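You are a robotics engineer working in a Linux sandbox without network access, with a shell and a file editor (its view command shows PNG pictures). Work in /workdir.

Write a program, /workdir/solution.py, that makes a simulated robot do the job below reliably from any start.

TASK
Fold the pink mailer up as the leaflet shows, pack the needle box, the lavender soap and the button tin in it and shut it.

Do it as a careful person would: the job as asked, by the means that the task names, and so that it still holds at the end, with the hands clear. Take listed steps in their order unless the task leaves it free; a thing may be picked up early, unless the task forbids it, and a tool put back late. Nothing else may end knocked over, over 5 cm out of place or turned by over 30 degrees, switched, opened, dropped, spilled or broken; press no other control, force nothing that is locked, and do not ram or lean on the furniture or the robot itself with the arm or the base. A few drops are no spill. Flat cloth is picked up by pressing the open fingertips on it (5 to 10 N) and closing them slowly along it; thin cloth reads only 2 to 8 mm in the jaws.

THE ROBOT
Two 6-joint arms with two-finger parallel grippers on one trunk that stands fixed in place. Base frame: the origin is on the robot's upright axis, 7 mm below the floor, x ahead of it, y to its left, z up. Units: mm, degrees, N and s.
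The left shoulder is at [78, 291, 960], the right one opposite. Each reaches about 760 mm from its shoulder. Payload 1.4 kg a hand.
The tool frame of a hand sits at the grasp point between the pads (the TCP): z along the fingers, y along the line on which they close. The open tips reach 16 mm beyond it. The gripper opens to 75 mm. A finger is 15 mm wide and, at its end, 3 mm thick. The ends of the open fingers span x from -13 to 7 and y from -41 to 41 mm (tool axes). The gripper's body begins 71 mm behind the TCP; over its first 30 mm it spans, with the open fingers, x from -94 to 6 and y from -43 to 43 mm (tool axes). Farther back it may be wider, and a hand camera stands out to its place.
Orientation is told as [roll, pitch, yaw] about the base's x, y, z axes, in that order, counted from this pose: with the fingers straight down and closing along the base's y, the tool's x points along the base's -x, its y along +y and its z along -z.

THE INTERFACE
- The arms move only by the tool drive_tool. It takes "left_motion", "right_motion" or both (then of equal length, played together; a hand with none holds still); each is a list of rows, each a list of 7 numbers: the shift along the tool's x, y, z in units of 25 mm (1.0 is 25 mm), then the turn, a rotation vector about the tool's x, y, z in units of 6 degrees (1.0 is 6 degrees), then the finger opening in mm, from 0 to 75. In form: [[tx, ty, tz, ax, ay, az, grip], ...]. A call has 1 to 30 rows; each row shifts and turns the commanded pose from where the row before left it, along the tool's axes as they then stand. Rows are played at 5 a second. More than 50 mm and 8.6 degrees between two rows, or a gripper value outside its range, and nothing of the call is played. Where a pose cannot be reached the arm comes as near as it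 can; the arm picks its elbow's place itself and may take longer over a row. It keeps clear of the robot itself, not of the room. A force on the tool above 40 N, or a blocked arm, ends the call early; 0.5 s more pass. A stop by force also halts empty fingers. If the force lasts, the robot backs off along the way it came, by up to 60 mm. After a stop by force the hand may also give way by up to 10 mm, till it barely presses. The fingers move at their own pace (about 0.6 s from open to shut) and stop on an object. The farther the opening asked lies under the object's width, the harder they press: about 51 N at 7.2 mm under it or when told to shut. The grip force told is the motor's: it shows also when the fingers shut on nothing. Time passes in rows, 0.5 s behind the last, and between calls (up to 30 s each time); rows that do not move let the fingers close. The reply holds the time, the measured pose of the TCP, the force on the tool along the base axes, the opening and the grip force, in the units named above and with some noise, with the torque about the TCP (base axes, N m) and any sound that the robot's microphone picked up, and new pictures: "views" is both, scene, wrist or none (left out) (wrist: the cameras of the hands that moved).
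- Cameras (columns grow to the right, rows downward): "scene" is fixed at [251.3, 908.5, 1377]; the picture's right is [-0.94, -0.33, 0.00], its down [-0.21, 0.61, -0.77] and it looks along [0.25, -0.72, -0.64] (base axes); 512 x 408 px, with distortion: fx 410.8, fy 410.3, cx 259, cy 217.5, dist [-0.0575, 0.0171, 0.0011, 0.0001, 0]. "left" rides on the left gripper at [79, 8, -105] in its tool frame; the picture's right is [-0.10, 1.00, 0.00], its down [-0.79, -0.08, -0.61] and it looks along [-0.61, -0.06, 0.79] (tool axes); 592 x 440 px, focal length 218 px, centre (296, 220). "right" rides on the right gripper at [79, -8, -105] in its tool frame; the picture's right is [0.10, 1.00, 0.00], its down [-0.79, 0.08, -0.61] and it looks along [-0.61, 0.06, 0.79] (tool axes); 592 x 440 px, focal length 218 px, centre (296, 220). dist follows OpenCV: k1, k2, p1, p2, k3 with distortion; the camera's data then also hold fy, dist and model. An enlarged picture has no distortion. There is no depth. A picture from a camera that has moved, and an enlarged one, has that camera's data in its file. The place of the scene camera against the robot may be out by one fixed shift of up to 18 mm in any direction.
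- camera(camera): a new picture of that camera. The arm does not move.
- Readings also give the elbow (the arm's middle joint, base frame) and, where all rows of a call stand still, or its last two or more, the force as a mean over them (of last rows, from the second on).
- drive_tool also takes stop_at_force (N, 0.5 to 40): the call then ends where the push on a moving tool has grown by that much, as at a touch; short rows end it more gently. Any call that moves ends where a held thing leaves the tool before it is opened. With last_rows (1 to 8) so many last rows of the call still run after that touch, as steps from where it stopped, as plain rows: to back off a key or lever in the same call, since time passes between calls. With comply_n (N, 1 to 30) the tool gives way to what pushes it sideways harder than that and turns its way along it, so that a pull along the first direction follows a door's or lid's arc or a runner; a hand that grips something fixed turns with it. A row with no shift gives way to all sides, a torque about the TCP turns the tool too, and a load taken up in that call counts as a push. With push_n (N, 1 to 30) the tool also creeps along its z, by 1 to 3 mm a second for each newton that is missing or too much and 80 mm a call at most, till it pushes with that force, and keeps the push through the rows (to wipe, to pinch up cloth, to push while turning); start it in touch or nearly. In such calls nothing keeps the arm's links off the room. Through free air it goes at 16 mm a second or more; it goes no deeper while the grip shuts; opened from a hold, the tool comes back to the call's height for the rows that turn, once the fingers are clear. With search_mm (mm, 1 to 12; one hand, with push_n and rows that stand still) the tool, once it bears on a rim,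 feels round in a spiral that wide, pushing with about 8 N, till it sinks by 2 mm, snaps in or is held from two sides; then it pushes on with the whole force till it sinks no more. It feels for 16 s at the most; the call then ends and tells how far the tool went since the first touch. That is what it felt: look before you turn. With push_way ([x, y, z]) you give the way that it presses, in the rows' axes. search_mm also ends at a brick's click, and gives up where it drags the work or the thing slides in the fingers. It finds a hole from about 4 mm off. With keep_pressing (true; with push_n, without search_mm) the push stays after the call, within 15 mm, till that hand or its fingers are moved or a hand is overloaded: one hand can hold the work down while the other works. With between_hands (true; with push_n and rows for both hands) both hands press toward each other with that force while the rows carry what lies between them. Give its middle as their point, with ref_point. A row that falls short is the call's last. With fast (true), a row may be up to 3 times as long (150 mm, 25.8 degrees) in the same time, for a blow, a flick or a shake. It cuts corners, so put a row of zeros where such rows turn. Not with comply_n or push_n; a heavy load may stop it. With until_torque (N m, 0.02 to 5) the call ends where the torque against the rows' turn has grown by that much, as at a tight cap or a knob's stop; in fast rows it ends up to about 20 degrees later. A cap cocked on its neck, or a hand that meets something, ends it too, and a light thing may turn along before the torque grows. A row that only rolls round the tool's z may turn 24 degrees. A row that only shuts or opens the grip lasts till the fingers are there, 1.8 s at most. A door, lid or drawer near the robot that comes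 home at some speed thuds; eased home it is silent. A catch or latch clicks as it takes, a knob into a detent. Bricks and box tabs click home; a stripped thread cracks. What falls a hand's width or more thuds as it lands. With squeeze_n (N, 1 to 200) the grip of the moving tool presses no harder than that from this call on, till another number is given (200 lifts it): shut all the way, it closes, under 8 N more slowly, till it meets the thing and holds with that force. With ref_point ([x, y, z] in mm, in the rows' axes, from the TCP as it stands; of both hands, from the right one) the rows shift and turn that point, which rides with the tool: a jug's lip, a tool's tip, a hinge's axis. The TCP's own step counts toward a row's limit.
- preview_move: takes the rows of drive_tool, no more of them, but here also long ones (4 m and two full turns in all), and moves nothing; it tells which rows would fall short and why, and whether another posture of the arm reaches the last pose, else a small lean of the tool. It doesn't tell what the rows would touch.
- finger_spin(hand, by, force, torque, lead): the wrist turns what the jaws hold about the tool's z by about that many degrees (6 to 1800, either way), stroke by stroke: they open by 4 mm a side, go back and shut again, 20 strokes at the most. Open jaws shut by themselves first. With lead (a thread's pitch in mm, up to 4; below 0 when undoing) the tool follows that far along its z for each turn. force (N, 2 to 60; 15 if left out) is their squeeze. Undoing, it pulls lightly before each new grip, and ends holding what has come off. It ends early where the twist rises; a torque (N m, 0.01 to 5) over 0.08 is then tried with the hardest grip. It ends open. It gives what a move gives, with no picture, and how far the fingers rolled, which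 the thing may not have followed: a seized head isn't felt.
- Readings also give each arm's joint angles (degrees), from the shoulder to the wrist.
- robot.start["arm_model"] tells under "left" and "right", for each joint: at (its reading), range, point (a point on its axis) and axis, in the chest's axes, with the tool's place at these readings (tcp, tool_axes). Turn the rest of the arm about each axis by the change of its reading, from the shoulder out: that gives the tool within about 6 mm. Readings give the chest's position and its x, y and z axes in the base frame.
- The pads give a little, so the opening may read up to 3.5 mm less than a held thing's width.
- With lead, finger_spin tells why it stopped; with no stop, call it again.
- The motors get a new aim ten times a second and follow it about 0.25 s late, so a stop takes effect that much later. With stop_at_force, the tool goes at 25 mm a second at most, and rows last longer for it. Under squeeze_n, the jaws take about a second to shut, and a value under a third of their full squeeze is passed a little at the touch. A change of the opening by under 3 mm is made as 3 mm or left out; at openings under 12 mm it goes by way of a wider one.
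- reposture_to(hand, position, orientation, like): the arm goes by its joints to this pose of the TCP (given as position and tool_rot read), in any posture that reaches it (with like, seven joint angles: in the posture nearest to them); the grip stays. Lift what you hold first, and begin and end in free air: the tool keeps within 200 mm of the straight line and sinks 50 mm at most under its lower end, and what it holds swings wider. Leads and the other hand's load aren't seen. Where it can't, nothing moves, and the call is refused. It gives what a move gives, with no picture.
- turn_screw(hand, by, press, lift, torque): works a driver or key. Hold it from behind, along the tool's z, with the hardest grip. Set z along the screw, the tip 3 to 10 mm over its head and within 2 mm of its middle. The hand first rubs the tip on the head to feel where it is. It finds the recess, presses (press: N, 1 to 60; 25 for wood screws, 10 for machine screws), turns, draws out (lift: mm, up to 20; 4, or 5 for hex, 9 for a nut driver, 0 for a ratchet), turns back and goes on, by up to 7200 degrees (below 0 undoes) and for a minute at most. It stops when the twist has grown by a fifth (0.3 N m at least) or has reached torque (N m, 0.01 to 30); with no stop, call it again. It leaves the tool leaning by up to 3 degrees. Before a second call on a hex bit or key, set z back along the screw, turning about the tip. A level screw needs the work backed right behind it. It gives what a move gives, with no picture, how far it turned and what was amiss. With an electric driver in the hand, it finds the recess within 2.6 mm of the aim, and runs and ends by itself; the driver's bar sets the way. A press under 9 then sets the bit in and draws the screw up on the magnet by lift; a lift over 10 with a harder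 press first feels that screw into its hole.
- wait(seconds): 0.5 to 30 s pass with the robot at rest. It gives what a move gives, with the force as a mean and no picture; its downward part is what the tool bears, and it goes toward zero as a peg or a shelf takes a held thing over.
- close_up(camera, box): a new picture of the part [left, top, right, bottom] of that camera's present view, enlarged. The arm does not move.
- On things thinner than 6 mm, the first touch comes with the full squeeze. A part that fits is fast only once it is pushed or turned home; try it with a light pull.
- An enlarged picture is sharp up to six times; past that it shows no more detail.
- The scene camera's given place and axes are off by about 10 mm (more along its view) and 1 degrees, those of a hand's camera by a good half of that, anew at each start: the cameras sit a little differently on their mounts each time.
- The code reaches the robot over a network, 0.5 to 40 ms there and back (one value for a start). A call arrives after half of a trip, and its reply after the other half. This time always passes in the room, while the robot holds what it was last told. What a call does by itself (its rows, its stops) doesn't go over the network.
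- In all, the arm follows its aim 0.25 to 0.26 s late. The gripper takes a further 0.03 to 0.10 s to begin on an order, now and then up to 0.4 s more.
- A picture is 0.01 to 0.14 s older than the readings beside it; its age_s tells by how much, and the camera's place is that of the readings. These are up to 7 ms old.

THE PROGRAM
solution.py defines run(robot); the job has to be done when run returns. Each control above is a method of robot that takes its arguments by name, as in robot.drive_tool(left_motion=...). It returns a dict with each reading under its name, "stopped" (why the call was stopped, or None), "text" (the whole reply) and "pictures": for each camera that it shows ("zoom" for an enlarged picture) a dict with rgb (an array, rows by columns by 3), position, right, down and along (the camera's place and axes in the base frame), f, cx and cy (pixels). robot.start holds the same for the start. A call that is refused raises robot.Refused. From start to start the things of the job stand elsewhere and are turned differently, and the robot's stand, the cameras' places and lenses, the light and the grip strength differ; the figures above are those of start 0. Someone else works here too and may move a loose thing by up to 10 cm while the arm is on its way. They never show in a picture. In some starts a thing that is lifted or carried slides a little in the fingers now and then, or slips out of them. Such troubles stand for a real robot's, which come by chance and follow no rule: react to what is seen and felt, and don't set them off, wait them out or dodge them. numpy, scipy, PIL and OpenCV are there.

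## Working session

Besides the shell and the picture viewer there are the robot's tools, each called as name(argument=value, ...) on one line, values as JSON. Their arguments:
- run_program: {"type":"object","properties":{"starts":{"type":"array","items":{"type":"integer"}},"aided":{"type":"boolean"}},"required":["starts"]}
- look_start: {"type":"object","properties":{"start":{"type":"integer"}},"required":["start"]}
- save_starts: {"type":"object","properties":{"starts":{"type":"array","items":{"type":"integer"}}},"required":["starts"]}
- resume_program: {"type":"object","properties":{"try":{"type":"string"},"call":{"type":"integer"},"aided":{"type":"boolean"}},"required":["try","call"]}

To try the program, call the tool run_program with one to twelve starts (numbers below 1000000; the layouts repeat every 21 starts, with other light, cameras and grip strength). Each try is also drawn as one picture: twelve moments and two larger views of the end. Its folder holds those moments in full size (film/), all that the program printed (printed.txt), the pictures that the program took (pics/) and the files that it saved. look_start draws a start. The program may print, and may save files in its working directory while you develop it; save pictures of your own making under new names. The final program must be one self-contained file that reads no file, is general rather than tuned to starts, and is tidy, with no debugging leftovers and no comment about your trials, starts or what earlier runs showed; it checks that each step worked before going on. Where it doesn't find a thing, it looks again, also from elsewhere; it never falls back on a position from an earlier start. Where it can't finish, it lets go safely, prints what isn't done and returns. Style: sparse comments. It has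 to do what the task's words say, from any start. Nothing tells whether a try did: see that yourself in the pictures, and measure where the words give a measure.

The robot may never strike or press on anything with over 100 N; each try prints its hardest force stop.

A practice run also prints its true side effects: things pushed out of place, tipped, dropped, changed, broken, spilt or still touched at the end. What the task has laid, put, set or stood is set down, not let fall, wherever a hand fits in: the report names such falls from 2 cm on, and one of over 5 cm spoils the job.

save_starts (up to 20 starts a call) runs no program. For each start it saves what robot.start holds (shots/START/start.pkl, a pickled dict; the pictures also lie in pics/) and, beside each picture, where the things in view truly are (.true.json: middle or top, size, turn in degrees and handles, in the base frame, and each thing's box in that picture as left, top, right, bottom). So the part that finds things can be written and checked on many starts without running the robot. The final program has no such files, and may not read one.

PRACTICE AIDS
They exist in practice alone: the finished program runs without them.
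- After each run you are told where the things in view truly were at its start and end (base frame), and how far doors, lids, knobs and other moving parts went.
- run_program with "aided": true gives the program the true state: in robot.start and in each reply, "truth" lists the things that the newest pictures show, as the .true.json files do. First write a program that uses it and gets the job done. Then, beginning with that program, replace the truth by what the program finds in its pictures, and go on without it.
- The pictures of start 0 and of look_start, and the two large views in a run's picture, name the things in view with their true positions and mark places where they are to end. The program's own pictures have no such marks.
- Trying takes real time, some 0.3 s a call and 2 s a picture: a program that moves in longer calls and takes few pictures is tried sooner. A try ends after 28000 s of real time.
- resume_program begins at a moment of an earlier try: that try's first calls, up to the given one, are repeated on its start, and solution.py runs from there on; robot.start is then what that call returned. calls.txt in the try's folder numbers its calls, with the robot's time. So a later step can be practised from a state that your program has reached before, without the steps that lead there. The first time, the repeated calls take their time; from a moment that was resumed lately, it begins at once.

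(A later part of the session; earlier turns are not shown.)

```bash
cd /workdir && cat src/60_work.py src/70_job.py
```

```text
# ---------------------------------------------------------------- working with both hands

class Hands:
    """Strokes by one hand while the other holds the mailer down."""

    def __init__(self, rig, mailer):
        self.rig, self.mailer = rig, mailer
        self.planner = Planner(rig, mailer.table)
        self.holder, self.opening = None, 0

    def travel(self, arm, q, grip=None):
        return self.planner.route(arm, q, self.mailer, grip)

    def park(self, arm):
        if arm is self.holder:
            self.let_go()
        if span(solve(arm.side, *arm.aim)[0], PARKED[arm.side]) > 8:
            self.rig.move(arm, *self.travel(arm, PARKED[arm.side]))

    def let_go(self):
        if self.holder:
            arm, self.holder = self.holder, None
            tip, axes = arm.aim
            self.rig.move(arm, dict(push=0 * Z, grip=self.opening, rows=2),
                          dict(at=tip + 10 * Z - (12 + 1.5 * self.opening) * axes[:, 2]))

    def best_hold(self, arm, holds, shapes, others, limit):
        best = np.inf, None
        for rank, hold in enumerate(holds):
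            cost, path = self.planner.stroke(arm, [{'later': shapes, **hold}], others, min(limit, best[0]) - rank)
            if path:
                best = cost + rank, path
        return best

    def share(self, strokes, holds):
        """Choose one of some strokes, the hand for it and one of some holds for the other hand."""
        stroke, best = self.planner.stroke, (90,)
        alone = [(*stroke(arm, points), number, arm) for number, points in enumerate(strokes) for arm in self.rig.arms]
        for least, path, number, arm in sorted(alone, key=lambda plan: plan[0]):
            points, other = strokes[number], self.rig.other(arm)
            shapes = [point['shape'] for point in points if 'alone' not in point][::-2]
            if other is self.holder and min(np.linalg.norm(hold['at'] - other.aim[0]) for hold in holds) < 25:
                q = solve(other.side, *other.aim)[0][None]
                now, later = (max(self.planner.crowding(other, q, 0, each, [])[0], 0)
                              for each in ([points[0]['shape']], shapes))
                more = max(later ** 2 - now ** 2, 0) / 2 - 5
                if least + more < best[0]:
                    cost, beside = stroke(arm, points, self.planner.body(other), best[0] - more)
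                    best = (cost + more, number, arm, beside, None) if beside else best
            if least + 3 < best[0]:
                more, hold = self.best_hold(other, holds, shapes, sweep(arm, path), best[0] - least)
                best = (least + more, number, arm, path, hold) if hold else best
            if least + 15 < best[0]:
                tips = [np.tile(point['at'], (len(BALL_RADIUS), 1)) for point in path[::-2] if 'alone' not in point]
                more, hold = self.best_hold(other, holds, shapes, tips, best[0] - least)
                if hold:
                    cost, beside = stroke(arm, points, sweep(other, hold), best[0] - more)
                    best = (cost + more, number, arm, beside, hold) if beside else best
        print('   plan', [round(p[0]) if p[1] else '-' for p in alone], round(best[0]), best[1:] and (best[1], best[2].side, bool(best[4])))  # DEBUG
        if len(best) == 1:
            raise Trouble('the hands do not reach')
        return best[1:]

    def prepare(self, strokes, holds):
        """Set the holding hand down for one of some strokes; returns its number, the free hand and its path."""
        number, arm, path, hold = self.share(strokes, holds)
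        if hold:
            self.let_go()
            other, (point,) = self.rig.other(arm), hold
            if jostling(np.array(sweep(other, hold)), self.planner.body(arm)).max() > -10:
                self.park(arm)
            self.opening, near = point.get('grip', 0), point['at'] + 18 * Z
            above = solve(other.side, near - 1.5 * self.opening * point['axes'][:, 2], point['axes'])[0]
            pinch = [dict(at=near, step=12), dict(grip=0, rows=7)] if self.opening else []
            self.rig.move(other, *self.travel(other, above, self.opening), *pinch, dict(at=point['at'], step=5),
                          dict(push=point['push'], rows=3), squeeze_n=10)
            self.holder = other
        return number, arm, path

    def approach(self, arm, point):
        self.rig.move(arm, *self.travel(arm, point['q'], point.get('grip', 0)), point)
        self.rig.settle(arm, 2.5, 2)

    def guide(self, arm, path, most=2.0, **options):
        """Go along a path point by point, with as much of each push as the card turns out to take."""
        share = 1
        for point in path:
            push = point.get('push', 0 * Z)
            self.rig.move(arm, dict(point, push=share * push), **options)
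            if push.any():
                share = np.clip(0.4 * share + 0.6 * arm.pressing(unit(push)) / np.linalg.norm(push), 0.3, most)
            self.note(arm, f'g{share:.2f}')

    def choose(self, strokes):
        """Choose one of some strokes and the hand for it, and get the other hand out of the way."""
        self.let_go()
        _, path, arm = min(((*self.planner.stroke(arm, points), arm) for points in strokes for arm in self.rig.arms),
                           key=lambda plan: plan[0])
        if not path:
            raise Trouble('the hands do not reach')
        if jostling(np.array(sweep(arm, path)), self.planner.body(self.rig.other(arm))).max() > -10:
            self.park(self.rig.other(arm))
        return arm, path


# ---------------------------------------------------------------- the job

FLOOR_SPOTS = [(0, 0), (45, 0), (-45, 0), (0, -35), (70, -35), (-70, -35)]


def angles(start, end, step=18):
    return np.linspace(start, end, int(abs(end - start) / step) + 2)


def lid_edges():
    return [(('wing', s), (s * 100, 229.4), (s * 0.34, 0.94)) for s in (-1, 1)]


class Job(Hands):
    def pry(self, strokes, spots):
        _, arm, path = self.prepare(strokes, pins(self.mailer, spots, 26))
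        self.approach(arm, path[0])
        self.rig.move(arm, path[1], dict(push=-3 * Z, rows=2))
        inward = unit(path[2]['push'] * [1, 1, 0])
        touching = vec(*(path[1]['at'] + 8 * inward)[:2], arm.tip[2])
        self.rig.move(arm, dict(at=touching, step=3), dict(push=path[2]['push'] + inward - 3 * Z, rows=3))
        self.rig.move(arm, *path[2:-1], dict(rows=5))
        self.note(arm, 'top')
        self.rig.move(arm, path[-1])

    def shove(self, strokes, holds, release=4):
        """Fold a crease as far as a stroke goes, dwell there and ease back by some of its points."""
        _, arm, path = self.prepare(strokes, holds)
        self.approach(arm, path[0])
        self.guide(arm, path[1:] + [dict(path[-1], rows=14)])
        self.rig.move(arm, *[dict(point, push=0 * Z, step=20) for point in path[::-1][:release + 1]])

    def start_lid(self):
        shapes = [self.mailer.folded({'lid': angle}) for angle in (0, 1, 16, 32, 48)]
        self.pry([prying(shapes, ('tuck', (u, 307.5), (0, 1)), 8.5) for u in (-40, 40)], FLOOR_SPOTS)

    def start_front(self):
        shapes = [self.mailer] + [self.mailer.rolled(angle).folded({'back': 8}) for angle in angles(0, 55)]
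        self.shove([shoving(shapes, edge, 1, step=20, reach=34) for edge in lid_edges()],
                   pins(self.mailer, [(u, -108) for u in (30, -30, 70, -70)]), 9)

    def fold_front(self):
        shapes = [self.mailer.folded({'front': angle}) for angle in angles(self.mailer['front'], 158)]
        self.shove([shoving(shapes[:-3], ('front', (u, -129.3), (0, -1)), 4) + poking(shapes[-4:], 'front', (u, -114), 4)[2:]
                    for u in (-28, 28)], pins(self.mailer, [(u, 26) for u in (0, 30, -30)], 27))

    def raise_back(self):
        shapes = [self.mailer.folded({'back': angle, 'front': 70}) for angle in angles(self.mailer['back'], 92)]
        self.shove([shoving(shapes, edge, 1.6, step=20, reach=34) for edge in lid_edges()],
                   pins(shapes[-2], [(u, -18) for u in (0, 50, -50)], 18, later=()))

    def fold_back(self):
        """Take the lid by a wing and press the back wall right down with it, which also bends the lid aside."""
        folds = [*np.linspace((self.mailer['back'], self.mailer['lid']), (118, -42), 4),
                 (138, -55), (158, -68), (158, -68), (120, -45)]
        shapes = [self.mailer.folded(dict(back=back, lid=lid, front=70)) for back, lid in folds]
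        strokes = [leading(shapes, (('wing', s), (s * 108, 203), (s * 0.6, 0.8))) for s in (-1, 1)]
        for points in strokes:
            for point, shape, force in zip(points[2:], shapes, (0, 3, 3, 4, 5, 6, 6)):
                point['push'] = force * shape.on('back', 0, 0)[1][:, 2]
            for point in points[6:]:
                point['alone'] = True
            points[8]['rows'] = 14
        _, arm, path = self.prepare(strokes, pins(shapes[0], [(u, -18) for u in (0, 50, -50)], 20))
        self.approach(arm, path[0])
        self.guide(arm, path[1:6], squeeze_n=40)
        self.mailer = path[5]['shape']
        self.park(self.holder)
        self.guide(arm, path[6:])

    def fold_ear(self, wall, side):
        ear, v = (wall + ' ear', side), 1 if wall == 'back' else -1
        shapes = [self.mailer.folded({ear: angle}) for angle in angles(self.mailer[ear], 140, 25)]
        points = poking(shapes, ear, (side * 127, v * 84), 1.7)
        for point in points[2:]:
            inward = self.mailer.way(0, -v)
            point['push'] += max(0.2 - point['push'] @ inward, 0) * inward
        self.shove([points], pins(self.mailer, [(-side * u, 0) for u in (40, 65, 15)], 20), 3)

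    def start_side(self, side):
        shapes = [self.mailer.folded({('top', side): angle}) for angle in (0, 2, 18, 36, 54, 72)]
        self.pry([prying(shapes, (('inner', side), (side * 251, 0), (side, 0)), 9)], [(side * u, -15) for u in (0, 50, -50)])

    def roll_side(self, side):
        creases = [(name, side) for name in ('outer', 'top', 'inner')]
        now = vec(*[self.mailer[crease] for crease in creases])

        def shape(values):
            return self.mailer.folded(dict(zip(creases, values)))

        rising = [shape(values) for values in np.linspace(now, np.maximum(now, (35, 10, 45)), 3)]
        points = shoving(rising, (creases[2], (side * 251, -8), (side, 0)), 1, reach=34)
        points += [straddling(shape(values), side, *more) for values, *more in (
            ((55, 12, 56), 8, 25, 41), ((74, 12, 66), 18, 12, 43), ((87, 12, 76), 20, 0, 45), ((87, 12, 112), 20, 0, 45),
            ((87, 14, 130), 36, 0, 50), ((87, 26, 136), 46, 0, 55))]
        _, arm, path = self.prepare([points], pins(self.mailer, [(-side * u, -15) for u in (70, 130)]))
        self.approach(arm, path[0])
        self.rig.move(arm, *path[1:-7])
        for point in path[-7:]:
            self.rig.move(arm, point)
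            self.note(arm, '.roll')
        self.rig.move(arm, dict(grip=0, rows=8), squeeze_n=25)
        self.note(arm, '.squeeze')
        keep(self, 'squeezed')
        self.rig.move(arm, dict(grip=40, push=0 * Z, rows=4), dict(at=arm.aim[0] - 60 * arm.aim[1][:, 2], step=15))

    def tow(self, *pose):
        shapes = [self.mailer.moved(*each) for each in np.linspace(self.mailer.pose, pose, 5)]
        arm, path = self.choose([leading(shapes, ('front', (u, -105), (0, -1))) for u in (-30, 30)])
        self.approach(arm, path[0])
        self.rig.move(arm, *path[1:-2], dict(rows=2), *path[-2:], squeeze_n=20)
```

```bash
cd /workdir && cat src/40_vision.py src/50_survey.py
```

```text
# ---------------------------------------------------------------- seeing

class View:
    """A picture with its camera."""

    def __init__(self, picture, rig, arm=None):
        self.arm, self.rig = arm, rig
        self.rgb = np.asarray(picture['rgb'])
        self.size = vec(self.rgb.shape[1], self.rgb.shape[0])
        self.f = vec(picture['f'], picture.get('fy', picture['f']))
        self.middle = vec(picture['cx'], picture['cy']) - 0.5
        if 'dist' in picture:
            lens = np.array([[self.f[0], 0, self.middle[0]], [0, self.f[1], self.middle[1]], [0, 0, 1]])
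            self.rgb = cv2.undistort(self.rgb, lens, np.asarray(picture['dist'], float))
        axes = Rotation.from_matrix(np.array([picture[k] for k in ('right', 'down', 'along')]).T).as_matrix()
        self.told = np.array(picture['position'], float), axes
        self.postures = {each: each.q.copy() for each in rig.arms}
        if arm:
            if not hasattr(arm, 'camera'):
                tip, tool = arm.reading
                arm.camera = (self.told[0] - tip) @ tool, tool.T @ axes
            tool = axes @ arm.camera[1].T
            self.postures[arm] = solve(arm.side, self.told[0] - tool @ arm.camera[0], tool)[0]
        red, green, blue = np.moveaxis(np.log(cv2.GaussianBlur(self.rgb.astype(np.float32), (0, 0), 0.8) + 4), 2, 0)
        self.tones = np.dstack([red + blue - 2 * green, red - blue, red])  # pinkness, warmth, brightness
        self.place()

    def place(self, slip=np.zeros(6)):
        """Work out the camera's true pose; slip is a further small shift and turn of it."""
        if self.arm:
            point, axes, _ = chain(self.arm.side, self.postures[self.arm] + self.arm.offsets)
            self.hand = point + slip[:3], turn(slip[3:]) @ axes
            self.eye = self.hand[0] + self.hand[1] @ (self.arm.camera[0] + self.arm.mount[:3])
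            self.axes = self.hand[1] @ turn(self.arm.mount[3:]) @ self.arm.camera[1]
        else:
            mount = self.rig.scene_mount + slip * 0.3
            self.eye, self.axes = self.told[0] + mount[:3], turn(mount[3:]) @ self.told[1]

    def project(self, points):
        seen = (points - self.eye) @ self.axes
        return seen[..., :2] / np.maximum(seen[..., 2:], 1e-3) * self.f + self.middle

    def rays(self, pixels):
        flat = (np.asarray(pixels, float) - self.middle) / self.f
        return np.concatenate([flat, np.ones(flat.shape[:-1] + (1,))], -1) @ self.axes.T

    def ground(self, pixels, height):
        rays = self.rays(pixels)
        return self.eye + rays * (height - self.eye[2]) / np.minimum(rays[..., 2:], -1e-3)

    def within(self, pixels, margin=2):
        return ((pixels >= margin) & (pixels <= self.size - 1 - margin)).all(-1)

    def sample(self, pixels):
        """The tones at a two-dimensional array of pixels."""
        pixels = np.clip(pixels, -9, 2000).astype(np.float32)
        return cv2.remap(self.tones, pixels[..., 0], pixels[..., 1], cv2.INTER_LINEAR,
                         borderMode=cv2.BORDER_REPLICATE)

    def clear(self, pixels):
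        """Which pixels lie in the picture and are not covered by the robot's links."""
        rays = self.rays(pixels)
        rays /= np.linalg.norm(rays, axis=-1, keepdims=True)
        free = self.within(pixels)
        for arm, q in self.postures.items():
            if arm is not self.arm:
                joints = chain(arm.side, q + arm.offsets)[2]
                for (a, _), (b, _) in zip(joints[1:4], joints[2:5]):
                    for ball in np.linspace(a, b, 6) - self.eye:
                        ahead = rays @ ball
                        free &= (ahead < 0) | (ball @ ball - ahead ** 2 > 55 ** 2)
        return free


def is_pink(tones):
    return (tones[..., 0] > 0.18) & (tones[..., 0] < 0.75) & (tones[..., 1] < 0.7) & (tones[..., 2] > 4.3)


def is_wood(tones):
    return (tones[..., 0] < 0.03) & (tones[..., 1] > 0.15) & (tones[..., 2] > 4.4)


def fingertips(view):
    """The pixels of the two open fingers' ends."""
    found = []
    for x, y in view.project(view.hand[0] + (TIP_MARKS - TIP) @ view.hand[1].T).astype(int):
        patch = view.rgb[y - 30:y + 45, x - 36:x + 36].max(2).astype(np.float32)
        patch = cv2.resize(cv2.GaussianBlur(patch, (0, 0), 0.6), None, fx=4, fy=4, interpolation=cv2.INTER_CUBIC)
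        dark, light = np.percentile(patch[-60:], 10), np.median(patch[:150])
        labels = ndimage.label(ndimage.binary_opening(patch < (dark + light) / 2, np.ones((7, 7))))[0]
        if light < dark + 50 or not labels[-1].any():
            return None
        rows, columns = np.nonzero(labels == np.bincount(labels[-1][labels[-1] > 0]).argmax())
        end = rows <= rows.min() + 6
        found.append([(columns[end].mean() + 0.5) / 4 - 0.5 + x - 36, rows.min() / 4 - 0.5 + y - 30])
    return np.array(found)


def match_edges(view, mailer, reach):
    """Pair the mailer's outline with pink edges up to reach mm away: panel, flat point, pixel, normal."""
    turns, shifts = mailer.placements()
    turns, shifts = turns[EDGE_PANEL], shifts[EDGE_PANEL]
    points = shifts + np.einsum('nij,nj->ni', turns, EDGE_POINT)
    outward, face = np.einsum('nij,nj->ni', turns, EDGE_OUTWARD), turns[:, :, 2]
    pixels = view.project(points)
    along = view.project(points + np.cross(face, outward)) - pixels
    normal = along[:, ::-1] * [1, -1] / (np.linalg.norm(along, axis=1, keepdims=True) + 1e-9)
    normal *= np.sign(((view.project(points + outward) - pixels) * normal).sum(1, keepdims=True))
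    rim = CARD / 2 * np.sign(((view.project(points + face) - pixels) * normal).sum(1, keepdims=True))
    pixels = view.project(points + face * rim)
    depth = (points - view.eye) @ view.axes[:, 2]
    scale = view.f[0] / np.maximum(depth, 1)
    use = np.nonzero((depth > 30) & view.clear(pixels))[0]
    for gap in (1.0, 4.0):
        beside = pixels[use] + normal[use] * np.maximum(gap * scale[use, None], gap * 0.75)
        use = use[np.isinf(mailer.cast(view.eye, view.rays(beside))).all(0)]
    if not len(use):
        return use, np.zeros((0, 3)), np.zeros((0, 2)), np.zeros((0, 2)), use
    span = np.clip(reach * scale[use], 2.5, 70)
    steps = np.arange(-int(span.max()) - 4, int(span.max()) + 5)
    line = pixels[use, None] + normal[use, None] * steps[:, None]
    tones = view.sample(line)
    level = tones[..., 0] - 0.12
    edge = ((level[:, 3:-4] > 0) & (level[:, 4:-3] <= 0) & is_pink(tones)[:, :-7] & is_wood(tones)[:, 7:]
            & (tones[:, 7:, 2] > tones[:, :-7, 2] - 0.6) & view.within(line)[:, 7:])
    away = np.where(edge, abs(steps[3:-4] + 0.5), np.inf)
    best, good = away.argmin(1) + 3, away.min(1) <= span
    before, after = level[good, best[good]], level[good, best[good] + 1]
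    hit = use[good]
    found = pixels[hit] + normal[hit] * (steps[best[good]] + before / (before - after))[:, None]
    return EDGE_PANEL[hit], EDGE_POINT[hit] + Z * rim[hit], found, normal[hit], EDGE_PANEL[use]


def edge_errors(view, placements, match):
    panel, flat, found, normal, _ = match
    points = placements[1][panel] + np.einsum('nij,nj->ni', placements[0][panel], flat)
    return ((view.project(points) - found) * normal).sum(1)


def improve(errors, values, prior, spread, tolerance):
    """Robust Gauss-Newton steps on pixel errors, held to a prior; returns the values and their spread."""
    free = np.nonzero(spread)[0]
    base = errors(values)
    slope = np.stack([errors(values + 0.02 * np.eye(len(values))[i]) - base for i in free], 1) / 0.02
    hold, step = np.diag(spread[free] ** -2.0), np.zeros(len(free))
    for _ in range(5):
        weight = 0.25 / (tolerance ** 2 + (base + slope @ step) ** 2)
        normal = slope.T @ (slope * weight[:, None]) + hold
        step = np.linalg.solve(normal, hold @ (prior - values)[free] - slope.T @ (base * weight))
    values, spread = values.copy(), spread.copy()
    values[free] += step
    spread[free] = np.sqrt(np.diag(np.linalg.inv(normal)))
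    errors(values)
    return values, spread


def table_grid(height, cell):
    x, y = np.meshgrid(np.arange(0, 1000, cell), np.arange(-750, 850, cell), indexing='ij')
    return np.dstack([x, y, np.full(x.shape, height)]).astype(float)


def find_blank(views, height, cell=8):
    """Search the whole table for the flat blank; returns it and the share of it that was seen."""
    grid = table_grid(height, cell)
    votes = np.zeros(grid.shape[:2], np.float32)
    for view in views:
        pixels = view.project(grid)
        tones = view.sample(pixels)
        votes += view.within(pixels) * (is_pink(tones).astype(np.float32) - is_wood(tones))
    half = 330 // cell
    votes = np.pad(np.clip(votes, -1, 1), half)
    around = np.dstack(np.meshgrid(*[np.arange(-half, half + 1) * cell] * 2, indexing='ij'))
    best = (-np.inf, None)
    for yaw in range(-180, 180, 3):
        spot = np.clip(around @ turn(Z * yaw)[:2, :2] * 2 + 700, 0, 1399).astype(int)
        shape = CHART[spot[..., 1], spot[..., 0]] < 255
        pattern = 2.0 * shape - ndimage.binary_dilation(shape, iterations=3)
        _, score, _, (j, i) = cv2.minMaxLoc(cv2.matchTemplate(votes, pattern.astype(np.float32), cv2.TM_CCORR))
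        if score / abs(pattern).sum() > best[0]:
            best = score / abs(pattern).sum(), Mailer([*grid[i, j], yaw, 0] + [0] * len(CREASES))
    return best[1], best[0]


def calibrate(rig, views, blank):
    """Fit the joints' offsets, the cameras' mounts and the flat blank's place to pictures of the blank."""
    marks = {}
    for arm in rig.arms:
        own = [view for view in views if view.arm is arm]
        seen = [tips for tips in map(fingertips, own) if tips is not None]
        if not seen:
            raise Trouble(f'the {arm.side} camera does not show its fingertips')
        marks[own[0]] = np.median(seen, 0)

    def apply(values):
        blank.state[:4], rig.scene_mount = values[:4], values[4:10]
        for arm, part in zip(rig.arms, values[10:].reshape(2, 2, 6)):
            arm.offsets, arm.mount = part
        for view in views:
            view.place()

    def errors(values):
        apply(values)
        placements = blank.placements()
        tips = [(view.project(view.hand[0] + (TIP_MARKS - TIP) @ view.hand[1].T) - pixels).ravel()
                for view, pixels in marks.items()]
        return np.concatenate(tips * 150 + [edge_errors(view, placements, match) * min(1, 400 / view.f[0])
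                                            for view, match in zip(views, matches)])

    prior = np.r_[blank.state[:4], np.zeros(30)]
    spread = np.r_[30, 30, 12, 5, [12] * 3, [1] * 3, ([0.6] * 3 + [1.2] * 2 + [2] + [4] * 3 + [0.5] * 3) * 2] / 3
    values = prior
    for reach in (0, 40, 40, 25, 25, 15, 10, 6, 6):
        matches = [match_edges(view, blank, reach) for view in views] if reach else []
        values = improve(errors, values, prior, spread, max(reach / 5, 1.5))[0]
    return np.median(abs(errors(values)[1200:])), sum(len(m[0]) for m in matches) / sum(len(m[4]) for m in matches)


def track(views, mailer, spread, reaches=(20, 12, 6, 4)):
    """Fit the mailer's state to some pictures, given how far each value may be off; returns the new spread."""
    size = len(mailer.state)

    def errors(values):
        mailer.state = values[:size].copy()
        placements = mailer.placements()
        for i, slip in enumerate(values[size:].reshape(-1, 6)):
            if (slip != slips[i]).any():
                slips[i] = slip
                views[i].place(slip)
        return np.concatenate([edge_errors(view, placements, match) for view, match in zip(views, matches)])

    slips = np.zeros((len(views), 6))
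    for view in views:
        view.place()
    values = prior = np.r_[mailer.state, slips.ravel()]
    spread = np.r_[spread, ([1.3] * 3 + [0.3] * 3) * len(views)]
    for reach in reaches:
        matches = [match_edges(view, mailer, reach) for view in views]
        values, left = improve(errors, values, prior, spread, max(reach / 5, 0.8))
    return left[:size]


# ---------------------------------------------------------------- getting to know the place

USUAL_TABLE = 742.0
PARKED = {'left': vec(25, 5, 95, 70, 0, 0), 'right': vec(-25, 5, 95, 70, 0, 0)}


def by_joints(arm, q):
    """Waypoints from the arm's aim to a posture, straight in its joints."""
    start = solve(arm.side, *arm.aim)[0]
    count = int(abs((q - start) * [2, 2, 2, 1.2, 1.2, 1]).max() / 5.5) + 2
    return [dict(zip(('at', 'axes'), chain(arm.side, each)[:2]), step=40) for each in np.linspace(start, q, count)[1:]]


def lookouts(arm, target, count):
    """Postures, as unlike as can be, from which the hand's camera looks down on a target."""
    chance, found = np.random.default_rng(0), []
    swing = bearing(target - SHOULDER[arm.side])
    for q in chance.uniform([swing - 45, -10, 40, 0, -40, -95], [swing + 45, 60, 125, 82, 40, 95], (20000, 6)):
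        tip, axes, joints = chain(arm.side, q)
        eye, gaze = tip + axes @ vec(81, 0, -121), axes @ vec(-0.4, 0, 0.92)
        if (gaze[2] < -0.6 and 130 < tip[2] - target[2] < 300 and 230 < min(tip[0], eye[0])
                and max(tip[0], eye[0], joints[4][0][0]) < 540 and eye[2] - target[2] > 200
                and tip[1] * np.sign(SHOULDER[arm.side][1]) > -120
                and np.linalg.norm(eye + gaze * (target[2] - eye[2]) / gaze[2] - target) < 90):
            found.append(q)
            if len(found) == 150:
                break
    chosen = found[:1]
    while len(chosen) < min(count, len(found)):
        gaps = np.linalg.norm((np.array(found)[:, None] - chosen) * [1.5, 1.5, 1, 1, 1, 0.5], axis=2)
        chosen.append(found[gaps.min(1).argmax()])
    return sorted(chosen, key=lambda q: q[5])


def survey(rig):
    """Find the blank, and calibrate both arms and all cameras on it."""
    pictures = rig.robot.start['pictures']
    views = [View(pictures['scene'], rig)] + [View(pictures[arm.side], rig, arm) for arm in rig.arms]
    blank, seen = find_blank(views, USUAL_TABLE)
    rig.move_together({arm: by_joints(arm, PARKED[arm.side]) for arm in rig.arms})
    views = [rig.view()]
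    for arm in rig.arms:
        ways, errors = [], []
        for q in lookouts(arm, blank.at(0, 60, 0), 9):
            rig.move(arm, *by_joints(arm, q), dict(rows=2))
            ways.append(arm.way)
            errors.append(arm.joints_for(*arm.aim)[0] - arm.q)
            views.append(rig.view(arm))
        arm.lag += (np.array(ways) * errors).sum(0) / (len(ways) + 1)
        arm.sag += np.sum(errors, 0) / (len(ways) + 3)
        rig.move(arm, *by_joints(arm, PARKED[arm.side]))
    print(calibrate(rig, views, blank))
    for arm in rig.arms:
        arm.aim = chain(arm.side, PARKED[arm.side] + arm.offsets)[:2]
    return blank, views
```

```bash
cd /workdir && cat exp/dbg.py exp/feas.py exp/off.py exp/dry.py exp/e28.py build.sh mont.py; ls runs | tail -5; ls runs/053_start9; cat runs/053_start9/printed.txt | tail -50
```

```text
import pickle, os, time
np.set_printoptions(precision=1,suppress=True,linewidth=200)
TRUE={'front wall':'front','back wall':'back','lid':'lid','tuck flap':'tuck'}
for _n,_s in(('left',-1),('right',1)):
    for _a,_b in(('front ear','front ear'),('back ear','back ear'),('lid wing','wing'),('outer wall','outer'),('wall top','top'),('inner wall','inner')): TRUE[_n+' '+_a]=(_b,_s)
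def short(n): return n if isinstance(n,str) else ''.join(w[0] for w in n[0].split())+'-+'[n[1]>0]
def fmt(m): return f'{m.state[:3]} y{m.yaw:.1f} '+' '.join(f'{short(n)}={m[n]:.0f}' for n in CREASES if abs(m[n])>=1)
class Spy:
    def __init__(s,robot):
        s.robot=robot;s.start=robot.start;s.Refused=robot.Refused;s.n=0;s.T={};s.moved=0;s.note(robot.start)
    def note(s,r):
        for t in r.get('truth') or []: t['n']=s.n;s.T[TRUE.get(t['name'].replace('pink mailer ',''),t['name'])]=t
        for l in r['text'].split('\n'):
            if 'sound' in l or 'heard' in l: print('   ##',s.n,l)
        if r.get('stopped'): print('   ## STOP',s.n,r['stopped'])
    def __getattr__(s,k):
        def f(**kw):
            r=getattr(s.robot,k)(**kw);s.n+=1
            if k=='drive_tool': s.moved=s.n
            s.note(r);return r
        return f
    def true(s):
        m=s.T.get('pink mailer')
        if not m: return ''
        p=f"{[int(c) for c in m['centre']]} y{m['yaw']:.0f} "+(f"t{m['tilt']} " if m['tilt'] else '')
        new=p!=s.__dict__.get('oldp');s.oldp=p
        return (p if new else '')+s.changes()
    def changes(s):
        old=s.__dict__.setdefault('old',{});out=[]
        for n in CREASES:
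            if n in s.T and s.T[n]['n']>=s.moved and abs(s.T[n]['now']-old.get(n,0))>=1.5: old[n]=s.T[n]['now'];out.append(f"{short(n)}={old[n]:.0f}")
        return ' '.join(out)
    def mailer(s):
        m=s.T['pink mailer'];return Mailer([*m['centre'],m['yaw'],0]+[s.T[n]['now'] if n in s.T else 0 for n in CREASES])
def overlay(view,m,name=None,reach=6):
    im=np.ascontiguousarray(view.rgb[...,::-1]).copy()
    tu,sh=m.placements();P=sh[EDGE_PANEL]+np.einsum('nij,nj->ni',tu[EDGE_PANEL],EDGE_POINT)
    vis=(m.cast(view.eye,P-view.eye).min(0)>.985)&((P-view.eye)@view.axes[:,2]>10)
    for p in view.project(P[vis]):
        if abs(p).max()<3000: cv2.circle(im,(int(round(p[0])),int(round(p[1]))),1,(255,0,0),-1)
    for p in match_edges(view,m,reach)[2]: im[int(round(p[1]))%im.shape[0],int(round(p[0]))%im.shape[1]]=(0,255,0)
    if name: cv2.imwrite(name,im)
    return im
def save_state(rig,name,say=1,**more):
    n=rig.robot.n+getattr(rig,'n0',0)
    pickle.dump(dict(arms=[dict(a.__dict__) for a in rig.arms],scene=rig.scene_mount,n=n,more=more),open(name+'.state','wb'));say and print('== state',name,'call',n)
def load_state(rig,path):
    d=pickle.load(open(path,'rb'));rig.scene_mount=d['scene'];rig.n0=d['n']
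    for a,s in zip(rig.arms,d['arms']): a.__dict__.update(s)
    return d['more']
def save_views(views,name):
    pickle.dump([{**{k:x for k,x in v.__dict__.items() if k not in('rig','tones')},'arm':v.arm and v.arm.side,'postures':{a.side:q for a,q in v.postures.items()}} for v in views],open(name,'wb'))
def load_views(rig,name):
    out=[]
    for d in pickle.load(open(name,'rb')):
        v=View(dict(rgb=d['rgb'],f=1,cx=0,cy=0,right=X,down=Y,along=Z,position=Z),rig);v.__dict__.update(d)
        v.arm=d['arm'] and getattr(rig,d['arm']);v.postures={getattr(rig,s):q for s,q in d['postures'].items()};v.place();out.append(v)
    return out
def show(rig,arm,m,tag=''):
    I=lambda v:','.join(f'{x:.0f}' for x in v)
    print(rig.robot.n+getattr(rig,'n0',0),tag,arm.side[0],I(m.local(arm.tip)),'e',I((arm.tip-arm.aim[0])@m.axes),'F',I(arm.felt@m.axes),f'w{arm.width:.1f}' if arm.width>.3 else '',rig.robot.true())
DRY=False
def resume(robot,path):
    rig=Rig(Spy(robot));more=load_state(rig,'/workdir/runs/'+path+'.state');H=globals().get('Job',Hands)(rig,Mailer(more['m'] if len(more['m'])==21 else more['m'][[0,1,2,5,4,*range(6,22)]]))
    if more.get('holder'): H.holder=getattr(rig,more['holder'])
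    H.opening=more.get('opening',0)
    H.bias=more.get('bias',vec(4.7,-4.6,-1.8))
    H.twist=more.get('twist',-1.6 if 'start9' in path else 0)
    if path.startswith('008'):
        for a in rig.arms: a.lag=TYPICAL_LAG.copy();a.sag*=0
    return rig,H,H.mailer
def keep(H,name,say=1): save_state(H.rig,name,say,m=H.mailer.state,holder=H.holder and H.holder.side,bias=H.bias,twist=H.twist,opening=H.opening)
def peek(H,tag='',arm=None,adopt=True):
    S=H.rig.robot;[H.rig.view(a) for a in (None,*H.rig.arms)];print('==',S.n+getattr(H.rig,'n0',0),tag,S.true())
    if DRY or not adopt: return
    t=S.T.get('pink mailer')
    if t and t['n']>=S.moved: H.mailer.state[:2]=t['centre'][:2]+H.bias[:2];H.mailer.state[3]=t['yaw']+H.twist
    for n in CREASES:
        if n in S.T and S.T[n]['n']>=S.moved: H.mailer[n]=S.T[n]['now']
def _note(H,arm,tag):
    if getattr(H,'quiet',0): return
    if not DRY: H.rig.view(arm if tag[0]=='.' else None)
    show(H.rig,arm,H.mailer,tag)
Hands.note=_note
def fresh(robot):
    rig=Rig(Spy(robot));m,views=survey(rig);H=Job(rig,m);rig.view();H.bias=m.centre-rig.robot.T['pink mailer']['centre'];H.twist=wrap(m.yaw-rig.robot.T['pink mailer']['yaw']);print('bias',H.bias,round(H.twist,1),fmt(m));keep(H,'cal');save_views(views,'views.pkl');return rig,H,m
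def step(H,f,*a,dry={},quiet=0):
    H.quiet=quiet;name=f+''.join(str(x)[0] for x in a);getattr(H,f)(*a);peek(H,name);keep(H,name,0)
    if DRY:
        for k,v in dry.items(): H.mailer[k]=v
def plan_of(H,path):
    m=H.mailer
    for p in path: print('     ',m.local(p['at']),'z',p['axes'][:,2]@m.axes,'x',p['axes'][:,0]@m.axes,p['q'].round(),round(p.get('grip',-1)))
exec(open('/workdir/exp/off.py').read())
class Done(Exception): pass
def job_at(pose,folds={},z=742):
    r=_R();r.start=pickle.load(open('/workdir/shots/0/start.pkl','rb'));rig=Rig(r)
    return Job(rig,Mailer([pose[0],pose[1],z,pose[2],0]+[0]*len(CREASES)).folded(folds))
def cost_of(step,pose,folds={},*args,verbose=False,why=False,z=742):
    H=job_at(pose,folds,z);sh=H.share
    def share(strokes,holds):
        if why:
            for i,pts in enumerate(strokes):
                for arm in H.rig.arms: print('  ',i,arm.side,[round(min(H.planner.stroke(arm,pts[:k+1])[0],99)) for k in range(len(pts))],[round(min(H.planner.stroke(arm,[p])[0],99)) for p in pts])
        raise Done(sh(strokes,holds))
    H.share=share
    try: getattr(H,step)(*args)
    except Done as d:
        n,arm,path,hold=d.args[0]
        if verbose: plan_of(H,(hold or [])+path)
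    except Trouble: pass
import io,contextlib,multiprocessing
def _one(a):
    o=io.StringIO()
    with contextlib.redirect_stdout(o): cost_of(a[0],a[1],a[2],*a[3])
    t=o.getvalue().split(']')[1].split();return '  - ' if int(t[0])>=90 else f"{t[0]:>3}{t[2][1]}"
def fmap(step,folds,*args,xs=(360,400,440),ys=(0,80,160,240),yaws=(0,-20,-40,-60,-80,-100)):
    print(step,args,'columns yaw',yaws,'blocks x',xs)
    with multiprocessing.get_context('fork').Pool(2) as P:
        for y in ys: print(f'y{y:4}',' |'.join(''.join(P.map(_one,[(step,(x,y,w),folds,args) for w in yaws],1)) for x in xs),flush=True)
exec(open('/tmp/l.py').read())
import glob
class _R: pass
def offline(run,state='cal'):
    d=glob.glob(f'/workdir/runs/{run:03d}_*')[0]
    r=_R();r.start=pickle.load(open('/workdir/shots/0/start.pkl','rb'));rig=Rig(r)
    return rig,load_state(rig,f'{d}/{state}.state'),d
def grid(ims,cols,name='/workdir/v/a.png',scale=1):
    h=max(i.shape[0] for i in ims);w=max(i.shape[1] for i in ims);o=np.zeros((h*((len(ims)+cols-1)//cols),w*cols,3),np.uint8)
    for k,i in enumerate(ims): o[k//cols*h:k//cols*h+i.shape[0],k%cols*w:k%cols*w+i.shape[1]]=i
    cv2.imwrite(name,cv2.resize(o,None,fx=scale,fy=scale,interpolation=cv2.INTER_AREA))
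# dry run of solution.py against a kinematic fake (reach / typo check)
import sys,pickle,os
os.makedirs('/tmp/dry',exist_ok=True);os.chdir('/tmp/dry')
exec(open('/workdir/solution.py').read())
DRY=True
class Fake:
    class Refused(Exception): pass
    def __init__(s):
        s.start=pickle.load(open('/workdir/shots/19/start.pkl','rb'));s.r=dict(s.start);s.t=0
        s.P={h:[np.array(s.r[h+'_position'],float),Rotation.from_euler('xyz',s.r[h+'_tool_rot'],degrees=True).as_matrix()@DOWN] for h in('left','right')}
    def drive_tool(s,**k):
        for h in s.P:
            for row in k.get(h+'_motion',[]):
                p,R=s.P[h];s.P[h]=[p+R@np.array(row[:3])*25,R@turn(np.array(row[3:6])*6)];s.r[h+'_width']=row[6]
            s.r[h+'_position']=s.P[h][0];s.r[h+'_tool_rot']=Rotation.from_matrix(s.P[h][1]@DOWN).as_euler('xyz',degrees=True)
        s.t+=.5+.2*len(k.get('left_motion') or k.get('right_motion'));s.r['t']=s.t
        return dict(s.r)
    def camera(s,camera): return dict(s.r)
    def close_up(s,camera,box): return dict(s.r,pictures={'zoom':s.r['pictures'][camera]})
fake=Fake();_ls=load_state
def load_state(rig,path):
    o=_ls(rig,path)
    for a in rig.arms: fake.P[a.side]=[a.command[0]-a.command[1]@TIP,a.command[1]]
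    return o
def track(views,m,spread,*a,**k): return spread*0
if len(sys.argv)<2:
    def show(*a,**k): pass
run(fake);print('dry ok, sim time',round(fake.t))
def run(robot):
    rig,H,m=resume(robot,'040_start9/start_front')
    step(H,'fold_front',dry={'front':92})
    step(H,'raise_back',dry={'back':42},quiet=1)
    step(H,'tow',405,40,-108)
    if DRY: H.mailer=H.mailer.moved(405,40,-106)
    step(H,'fold_back',dry={'back':90,'lid':-35})
#!/bin/bash
cd /workdir; cat src/*.py exp/dbg.py > /tmp/l.py
if [ -z "$1" ]; then cat src/*.py > solution.py; else cat /tmp/l.py "$@" > solution.py; fi
python3 -m py_compile solution.py
import sys
from PIL import Image
def mont(files,out,cols=3,scale=1.0):
    ims=[Image.open(f).convert('RGB') for f in files]
    w=max(i.width for i in ims);h=max(i.height for i in ims)
    rows=(len(ims)+cols-1)//cols
    W=Image.new('RGB',(w*cols,h*rows))
    for k,i in enumerate(ims): W.paste(i,(w*(k%cols),h*(k//cols)))
    if scale!=1: W=W.resize((int(W.width*scale),int(W.height*scale)),Image.LANCZOS)
    W.save(out)
if __name__=='__main__':
    mont(sys.argv[4:],sys.argv[1],int(sys.argv[2]),float(sys.argv[3]))
049_start9
050_start9
051_start9
052_start9
053_start9
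calls.txt
film
film.png
fold_back.state
fold_front.state
pics
printed.txt
raise_back.state
solution.py
tow44-.state
   plan [3, 2, 3, 2] 6 (1, 'right', True)
67 g1.00 r 29,-118,9 e 1,-0,0 F 0,-1,-5  [438, -28, 732] y-31 front=19 lid=18
69 g0.85 r 30,-105,33 e 2,4,4 F 2,-1,-7  front=41
71 g0.89 r 30,-96,42 e 2,-0,-2 F -1,-3,-6  front=52
73 g0.88 r 30,-79,53 e 2,1,-2 F -1,-4,-6  front=73
75 g0.83 r 29,-60,59 e 1,1,-1 F -1,-6,1  front=92
77 g0.78 r 28,-41,55 e 0,1,-3 F -1,-6,4  front=110
79 g0.73 r 29,-26,48 e 1,1,-1 F -1,-6,3  front=125
81 g0.80 r 29,-15,38 e 1,-2,0 F -2,-9,8  front=138 fe-=-5 fe+=-5
83 g1.14 r 29,-10,31 e 1,-6,7 F -2,-14,14  front=146 fe-=-22 fe+=-22
85 g1.37 r 29,-9,29 e 1,-4,5 F -1,-12,11  front=149 fe-=-34 fe+=-34
== 89 fold_front front=93 fe-=-14 fe+=-14
   plan [1, '-', '-', '-'] 3 (0, 'left', True)
== 106 raise_back [437, -32, 732] y-26 front=76 back=39 lid=21
== 117 tow44- [395, 46, 732] y-105 front=73
   plan ['-', '-', '-', 8] 14 (1, 'right', True)
123 g1.00 r 108,151,105 e 0,-2,-2 F -2,9,-1 w40.0 
125 g1.00 r 108,153,105 e -0,-0,-2 F -1,9,1 w2.3 
127 g1.08 r 108,121,128 e -0,1,-4 F -1,7,-2 w2.3 back=60 lid=5
129 g1.32 r 107,89,140 e -1,9,-2 F -1,8,-1 w2.3 back=78 lid=-4
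131 g1.48 r 106,48,140 e -2,8,4 F -0,8,5 w2.3 back=105 lid=-25
135 g0.79 r 112,-8,122 e 4,-19,0 F 1,4,6 w2.3 [275, 78, 733] y-107 t1 back=48 lid=28 w+=-2
137 g0.80 r 110,-8,100 e 2,3,-1 F -1,5,3 w2.3 [272, 78, 734] y-106 t1 back=24 lid=65 w+=0
139 g0.80 r 110,-8,100 e 2,3,-1 F -2,6,2 w2.3 
141 g0.80 r 108,48,134 e -0,9,-1 F 2,-5,-0 w2.3 [328, 72, 738] y-108 t6 back=41 lid=29 w+=-2
143 g0.80 r 108,42,133 e 0,3,-1 F 1,-5,-0 w40.3 [320, 71, 732] y-109 back=43 w+=-1
145 g0.80 r 141,48,162 e -1,2,-0 F -1,-1,-2 w40.3 
== 148 fold_back 
```

View /workdir/start0/pics/000_scene.png

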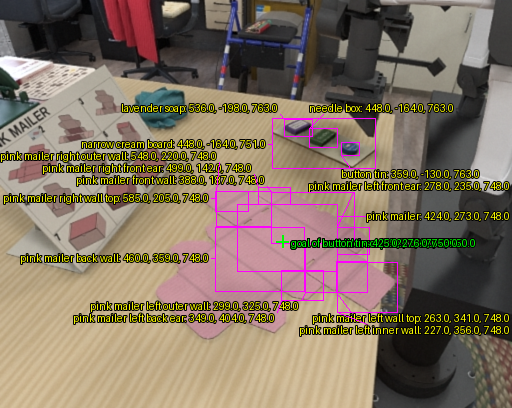

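```bash
cd /workdir
python3 - <<'E'
import re
s=open('/workdir/src/70_job.py').read()
a=s.index("    def fold_back(self):");b=s.index("    def fold_ear(")
s=s[:a]+'''    def fold_back(self, slant=68):
        """Take the lid by a wing and press the back wall right down with it, which also bends the lid aside."""
        backs = [*np.linspace(self.mailer['back'], 156, 7), 156, 125, 95]
        slants = np.interp(range(10), [0, 1, 6], [self.mailer['back'] + self.mailer['lid'], slant + 8, slant])
        shapes = [self.mailer.folded(dict(back=back, lid=slant - back, front=62)) for back, slant in zip(backs, slants)]
        strokes = [leading(shapes, (('wing', s), (s * 108, 203), (s * 0.6, 0.8))) for s in (-1, 1)]
        for points in strokes:
            for point, shape, force in zip(points[2:], shapes, (0, 3, 4, 5, 6, 7, 8, 8, 0, 0)):
                point['push'] = force * shape.on('back', 0, 0)[1][:, 2]
            points[9]['rows'] = 14
        _, arm, path = self.prepare(strokes, pins(shapes[0], [(u, -28) for u in (0, 45, -45)], 27))
        self.approach(arm, path[0])
        self.guide(arm, path[1:10], squeeze_n=40)
        self.rig.move(arm, *path[10:])

'''+s[b:]
open('/workdir/src/70_job.py','w').write(s)
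E
./build.sh && cat > /tmp/f.py <<'E'
exec(open('/workdir/exp/feas.py').read())
F=dict(front=75,back=39,lid=21)
cost_of('fold_back',(395,46,-105),F,verbose=True,why=True)
fmap('fold_back',F,xs=(380,420),ys=(40,160),yaws=(10,-15,-40,-60,-80,-100,-115))
E
time OMP_NUM_THREADS=1 OPENBLAS_NUM_THREADS=1 python3 /tmp/f.py
```

```text
   0 left [99, 99, 99, 99, 99, 99, 99, 99, 99, 99, 99, 99, 99, 99] [99, 99, 99, 99, 99, 99, 99, 99, 99, 99, 99, 99, 99, 99]
   0 right [99, 99, 99, 99, 99, 99, 99, 99, 99, 99, 99, 99, 99, 99] [99, 99, 99, 99, 99, 99, 99, 99, 99, 99, 99, 99, 99, 99]
   1 left [99, 99, 99, 99, 99, 99, 99, 99, 99, 99, 99, 99, 99, 99] [99, 99, 99, 99, 99, 99, 99, 99, 99, 99, 99, 99, 99, 99]
   1 right [1, 2, 2, 3, 4, 5, 6, 7, 8, 10, 10, 10, 11, 11] [1, 1, 1, 0, 1, 1, 1, 1, 1, 1, 0, 0, 0, 0]
   plan ['-', '-', '-', 11] 15 (1, 'right', True)
      [ -0.  -28.    1.4] z [ 0.1  0.1 -1. ] x [-1.   0.3 -0.1] [-43.  36. 111.  23.  -3.  76.] -1
      [142.5 164.5 134.6] z [-0.8 -0.3 -0.6] x [ 0.6 -0.4 -0.7] [  4.  63.  40.  82.  56. -59.] 40
      [108.  150.1 109.5] z [-0.8 -0.3 -0.6] x [ 0.6 -0.4 -0.7] [  9.  60.  52.  67.  56. -52.] -1
      [108.  150.1 109.5] z [-0.8 -0.3 -0.6] x [ 0.6 -0.4 -0.7] [  9.  60.  52.  67.  56. -52.] 0
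      [108.  112.5 133.5] z [-0.8 -0.2 -0.6] x [ 0.6 -0.2 -0.7] [ 13.  35.  89.  37.  49. -47.] -1
      [108.   91.4 142.2] z [-0.8 -0.2 -0.6] x [ 0.6 -0.2 -0.7] [ 14.  31.  93.  37.  49. -45.] -1
      [108.   68.6 142.6] z [-0.8 -0.2 -0.6] x [ 0.6 -0.2 -0.7] [ 15.  28.  99.  34.  49. -43.] -1
      [108.   46.8 134.6] z [-0.8 -0.2 -0.6] x [ 0.6 -0.2 -0.7] [ 16.  25. 104.  30.  50. -41.] -1
      [108.   28.8 119.1] z [-0.8 -0.2 -0.6] x [ 0.6 -0.3 -0.7] [ 17.  25. 110.  25.  50. -38.] -1
      [108.   17.   97.7] z [-0.8 -0.2 -0.6] x [ 0.6 -0.3 -0.7] [ 18.  26. 113.  20.  51. -37.] -1
      [108.   17.   97.7] z [-0.8 -0.2 -0.6] x [ 0.6 -0.3 -0.7] [ 18.  26. 113.  20.  51. -37.] -1
      [108.   41.9 127.9] z [-0.8 -0.2 -0.6] x [ 0.6 -0.3 -0.7] [ 16.  27. 104.  31.  51. -40.] -1
      [108.   77.5 140.9] z [-0.8 -0.2 -0.6] x [ 0.6 -0.3 -0.7] [ 14.  33.  91.  41.  52. -44.] -1
      [108.   77.5 140.9] z [-0.8 -0.2 -0.6] x [ 0.6 -0.3 -0.7] [ 14.  33.  91.  41.  52. -44.] 40
      [142.5  88.4 167.7] z [-0.8 -0.2 -0.6] x [ 0.6 -0.3 -0.7] [  9.  32.  87.  53.  53. -52.] -1
fold_back () columns yaw (10, -15, -40, -60, -80, -100, -115) blocks x (380, 420)
y  40   -   -   -  12l 68l 25r 12r |  -   -   -  14l  -  43r 13r
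y 160   -   -   -  18l  -  19r 12r |  -   -   -  28l  -  32r 13r
real	0m4.330s
user	0m6.235s
sys	0m0.177s
```

```bash
cd /workdir && cat > exp/e29.py <<'E'
def run(robot):
    rig,H,m=resume(robot,'053_start9/tow44-')
    step(H,'fold_back',dry={'back':90,'lid':-45})
    for w,s in(('back',1),('front',1),('back',-1),('front',-1)):
        step(H,'fold_ear',w,s,dry={(w+' ear',s):80})
E
./build.sh exp/e29.py && python3 exp/dry.py
```

```text
   plan ['-', '-', '-', 11] 14 (1, 'right', True)
== 134 fold_back 
   plan ['-', 4] 6 (0, 'right', True)
== 151 fold_earb1 
   plan [78, '-'] 90 ()Traceback (most recent call last):
  File "/workdir/exp/dry.py", line 28, in <module>
    run(fake);print('dry ok, sim time',round(fake.t))
    ~~~^^^^^^
  File "<string>", line 1366, in run
  File "<string>", line 1356, in step
  File "<string>", line 1233, in fold_ear
  File "<string>", line 1187, in shove
  File "<string>", line 1120, in prepare
  File "<string>", line 1115, in share
Trouble: the hands do not reach
```

```bash
cd /workdir && cat > /tmp/f.py <<'E'
exec(open('/workdir/exp/feas.py').read())
F={'front':75,'back':88,'lid':-45,('front ear',1):-14,('front ear',-1):-14,('back ear',1):-14,('back ear',-1):-14}
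cost_of('fold_ear',(395,46,-105),{**F,('back ear',1):80},'front',1,verbose=True,why=True)
cost_of('fold_ear',(395,46,-105),F,'front',1,verbose=True,why=True)
cost_of('fold_ear',(395,46,-105),{**F,('front ear',1):80},'back',1,verbose=True,why=True)
E
time OMP_NUM_THREADS=1 OPENBLAS_NUM_THREADS=1 python3 /tmp/f.py
```

```text
   0 left [0, 21, 50, 62, 63, 63, 64, 64, 66] [0, 21, 23, 6, 0, 0, 0, 0, 0]
   0 right [0, 10, 47, 53, 54, 55, 55, 56, 57] [0, 9, 13, 2, 0, 0, 0, 0, 0]
   plan [66, 57] 59 (0, 'right', True)
      [-40.    0.    1.4] z [ 0.2 -0.  -1. ] x [-1.  -0.3 -0.2] [-33.  45.  93.  39. -10.  57.] -1
      [121.1 -90.4  19.4] z [ 0.5  0.2 -0.9] x [0.6 0.7 0.5] [ 64.  56.  81.  68. -16. -53.] -1
      [124.9 -75.5  23.4] z [ 0.5  0.4 -0.8] x [0.5 0.6 0.6] [ 66.  61.  79.  71. -27. -46.] -1
      [127.4 -64.4  26.4] z [-0.4  0.4 -0.9] x [ 0.9  0.3 -0.2] [ 56.  19. 140.  -6. -13. -37.] -1
      [124.9 -51.9  29.7] z [-0.6  0.2 -0.8] x [ 0.7  0.5 -0.4] [ 45.  16. 152. -28.   8. -57.] -1
      [117.6 -41.5  32.5] z [-0.8  0.  -0.6] x [ 0.5  0.7 -0.5] [ 33.  20. 154. -36.  31. -75.] -1
      [106.5 -34.7  34.3] z [-0.8  0.  -0.6] x [ 0.5  0.7 -0.5] [ 34.  21. 151. -34.  30. -74.] -1
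      [ 93.5 -32.7  34.9] z [-0.8 -0.2 -0.5] x [ 0.3  0.6 -0.7] [ 26.  29. 143. -28.  51. -76.] -1
      [ 81.  -35.8  34. ] z [-0.8 -0.2 -0.5] x [ 0.3  0.6 -0.7] [ 28.  30. 142. -31.  50. -73.] -1
      [ 71.8 -42.2  32.3] z [-0.8 -0.2 -0.5] x [ 0.3  0.6 -0.7] [ 30.  30. 142. -33.  49. -71.] -1
   0 left [0, 21, 50, 62, 63, 63, 64, 64, 66] [0, 21, 23, 6, 0, 0, 0, 0, 0]
   0 right [0, 10, 47, 53, 54, 55, 55, 56, 57] [0, 9, 13, 2, 0, 0, 0, 0, 0]
   plan [66, 57] 59 (0, 'right', True)
      [-40.    0.    1.4] z [ 0.2 -0.  -1. ] x [-1.  -0.3 -0.2] [-33.  45.  93.  39. -10.  57.] -1
      [121.1 -90.4  19.4] z [ 0.5  0.2 -0.9] x [0.6 0.7 0.5] [ 64.  56.  81.  68. -16. -53.] -1
      [124.9 -75.5  23.4] z [ 0.5  0.4 -0.8] x [0.5 0.6 0.6] [ 66.  61.  79.  71. -27. -46.] -1
      [127.4 -64.4  26.4] z [-0.4  0.4 -0.9] x [ 0.9  0.3 -0.2] [ 56.  19. 140.  -6. -13. -37.] -1
      [124.9 -51.9  29.7] z [-0.6  0.2 -0.8] x [ 0.7  0.5 -0.4] [ 45.  16. 152. -28.   8. -57.] -1
      [117.6 -41.5  32.5] z [-0.8  0.  -0.6] x [ 0.5  0.7 -0.5] [ 33.  20. 154. -36.  31. -75.] -1
      [106.5 -34.7  34.3] z [-0.8  0.  -0.6] x [ 0.5  0.7 -0.5] [ 34.  21. 151. -34.  30. -74.] -1
      [ 93.5 -32.7  34.9] z [-0.8 -0.2 -0.5] x [ 0.3  0.6 -0.7] [ 26.  29. 143. -28.  51. -76.] -1
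      [ 81.  -35.8  34. ] z [-0.8 -0.2 -0.5] x [ 0.3  0.6 -0.7] [ 28.  30. 142. -31.  50. -73.] -1
      [ 71.8 -42.2  32.3] z [-0.8 -0.2 -0.5] x [ 0.3  0.6 -0.7] [ 30.  30. 142. -33.  49. -71.] -1
   0 left [63, 89, 99, 99, 99, 99, 99, 99, 99] [63, 25, 20, 27, 4, 0, 0, 0, 0]
   0 right [0, 1, 2, 2, 3, 4, 4, 5, 6] [0, 1, 0, 0, 0, 0, 0, 0, 0]
   plan ['-', 6] 8 (0, 'right', True)
      [-40.    0.    1.4] z [ 0.2 -0.  -1. ] x [-1.   0.  -0.2] [-33.  43.  96.  37.  -9.  71.] -1
      [121.7  82.7  26.6] z [-0.8 -0.4 -0.5] x [ 0.4 -0.9  0.2] [ 7. 70. 64. 59. 59. -0.] -1
      [124.8  70.1  27. ] z [-0.8 -0.4 -0.5] x [ 0.4 -0.9  0.2] [ 8. 67. 71. 55. 59.  0.] -1
      [127.   55.5  27.6] z [-0.8 -0.4 -0.5] x [ 0.4 -0.9  0.2] [ 8. 64. 78. 51. 59.  1.] -1
      [123.9  43.5  28. ] z [-0.8 -0.2 -0.5] x [ 0.1 -1.   0.2] [  8.  51. 107.   9.  59.  30.] -1
      [116.5  33.6  28.3] z [-0.9  0.  -0.5] x [-0.1 -1.   0.2] [ 10.  45. 128. -29.  52.  57.] -1
      [105.9  27.3  28.5] z [-0.8  0.2 -0.5] x [-0.4 -0.9  0.2] [ 15.  44. 141. -56.  38.  78.] -1
      [93.6 25.4 28.6] z [-0.8  0.2 -0.5] x [-0.4 -0.9  0.2] [ 17.  45. 140. -57.  36.  80.] -1
      [81.8 28.2 28.5] z [-0.8  0.2 -0.5] x [-0.4 -0.9  0.2] [ 18.  45. 138. -56.  35.  81.] -1
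      [71.8 35.3 28.3] z [-0.8  0.4 -0.5] x [-0.5 -0.9 -0. ] [ 25.  44. 143. -65.  17.  80.] -1
real	0m11.702s
user	0m11.628s
sys	0m0.072s
```

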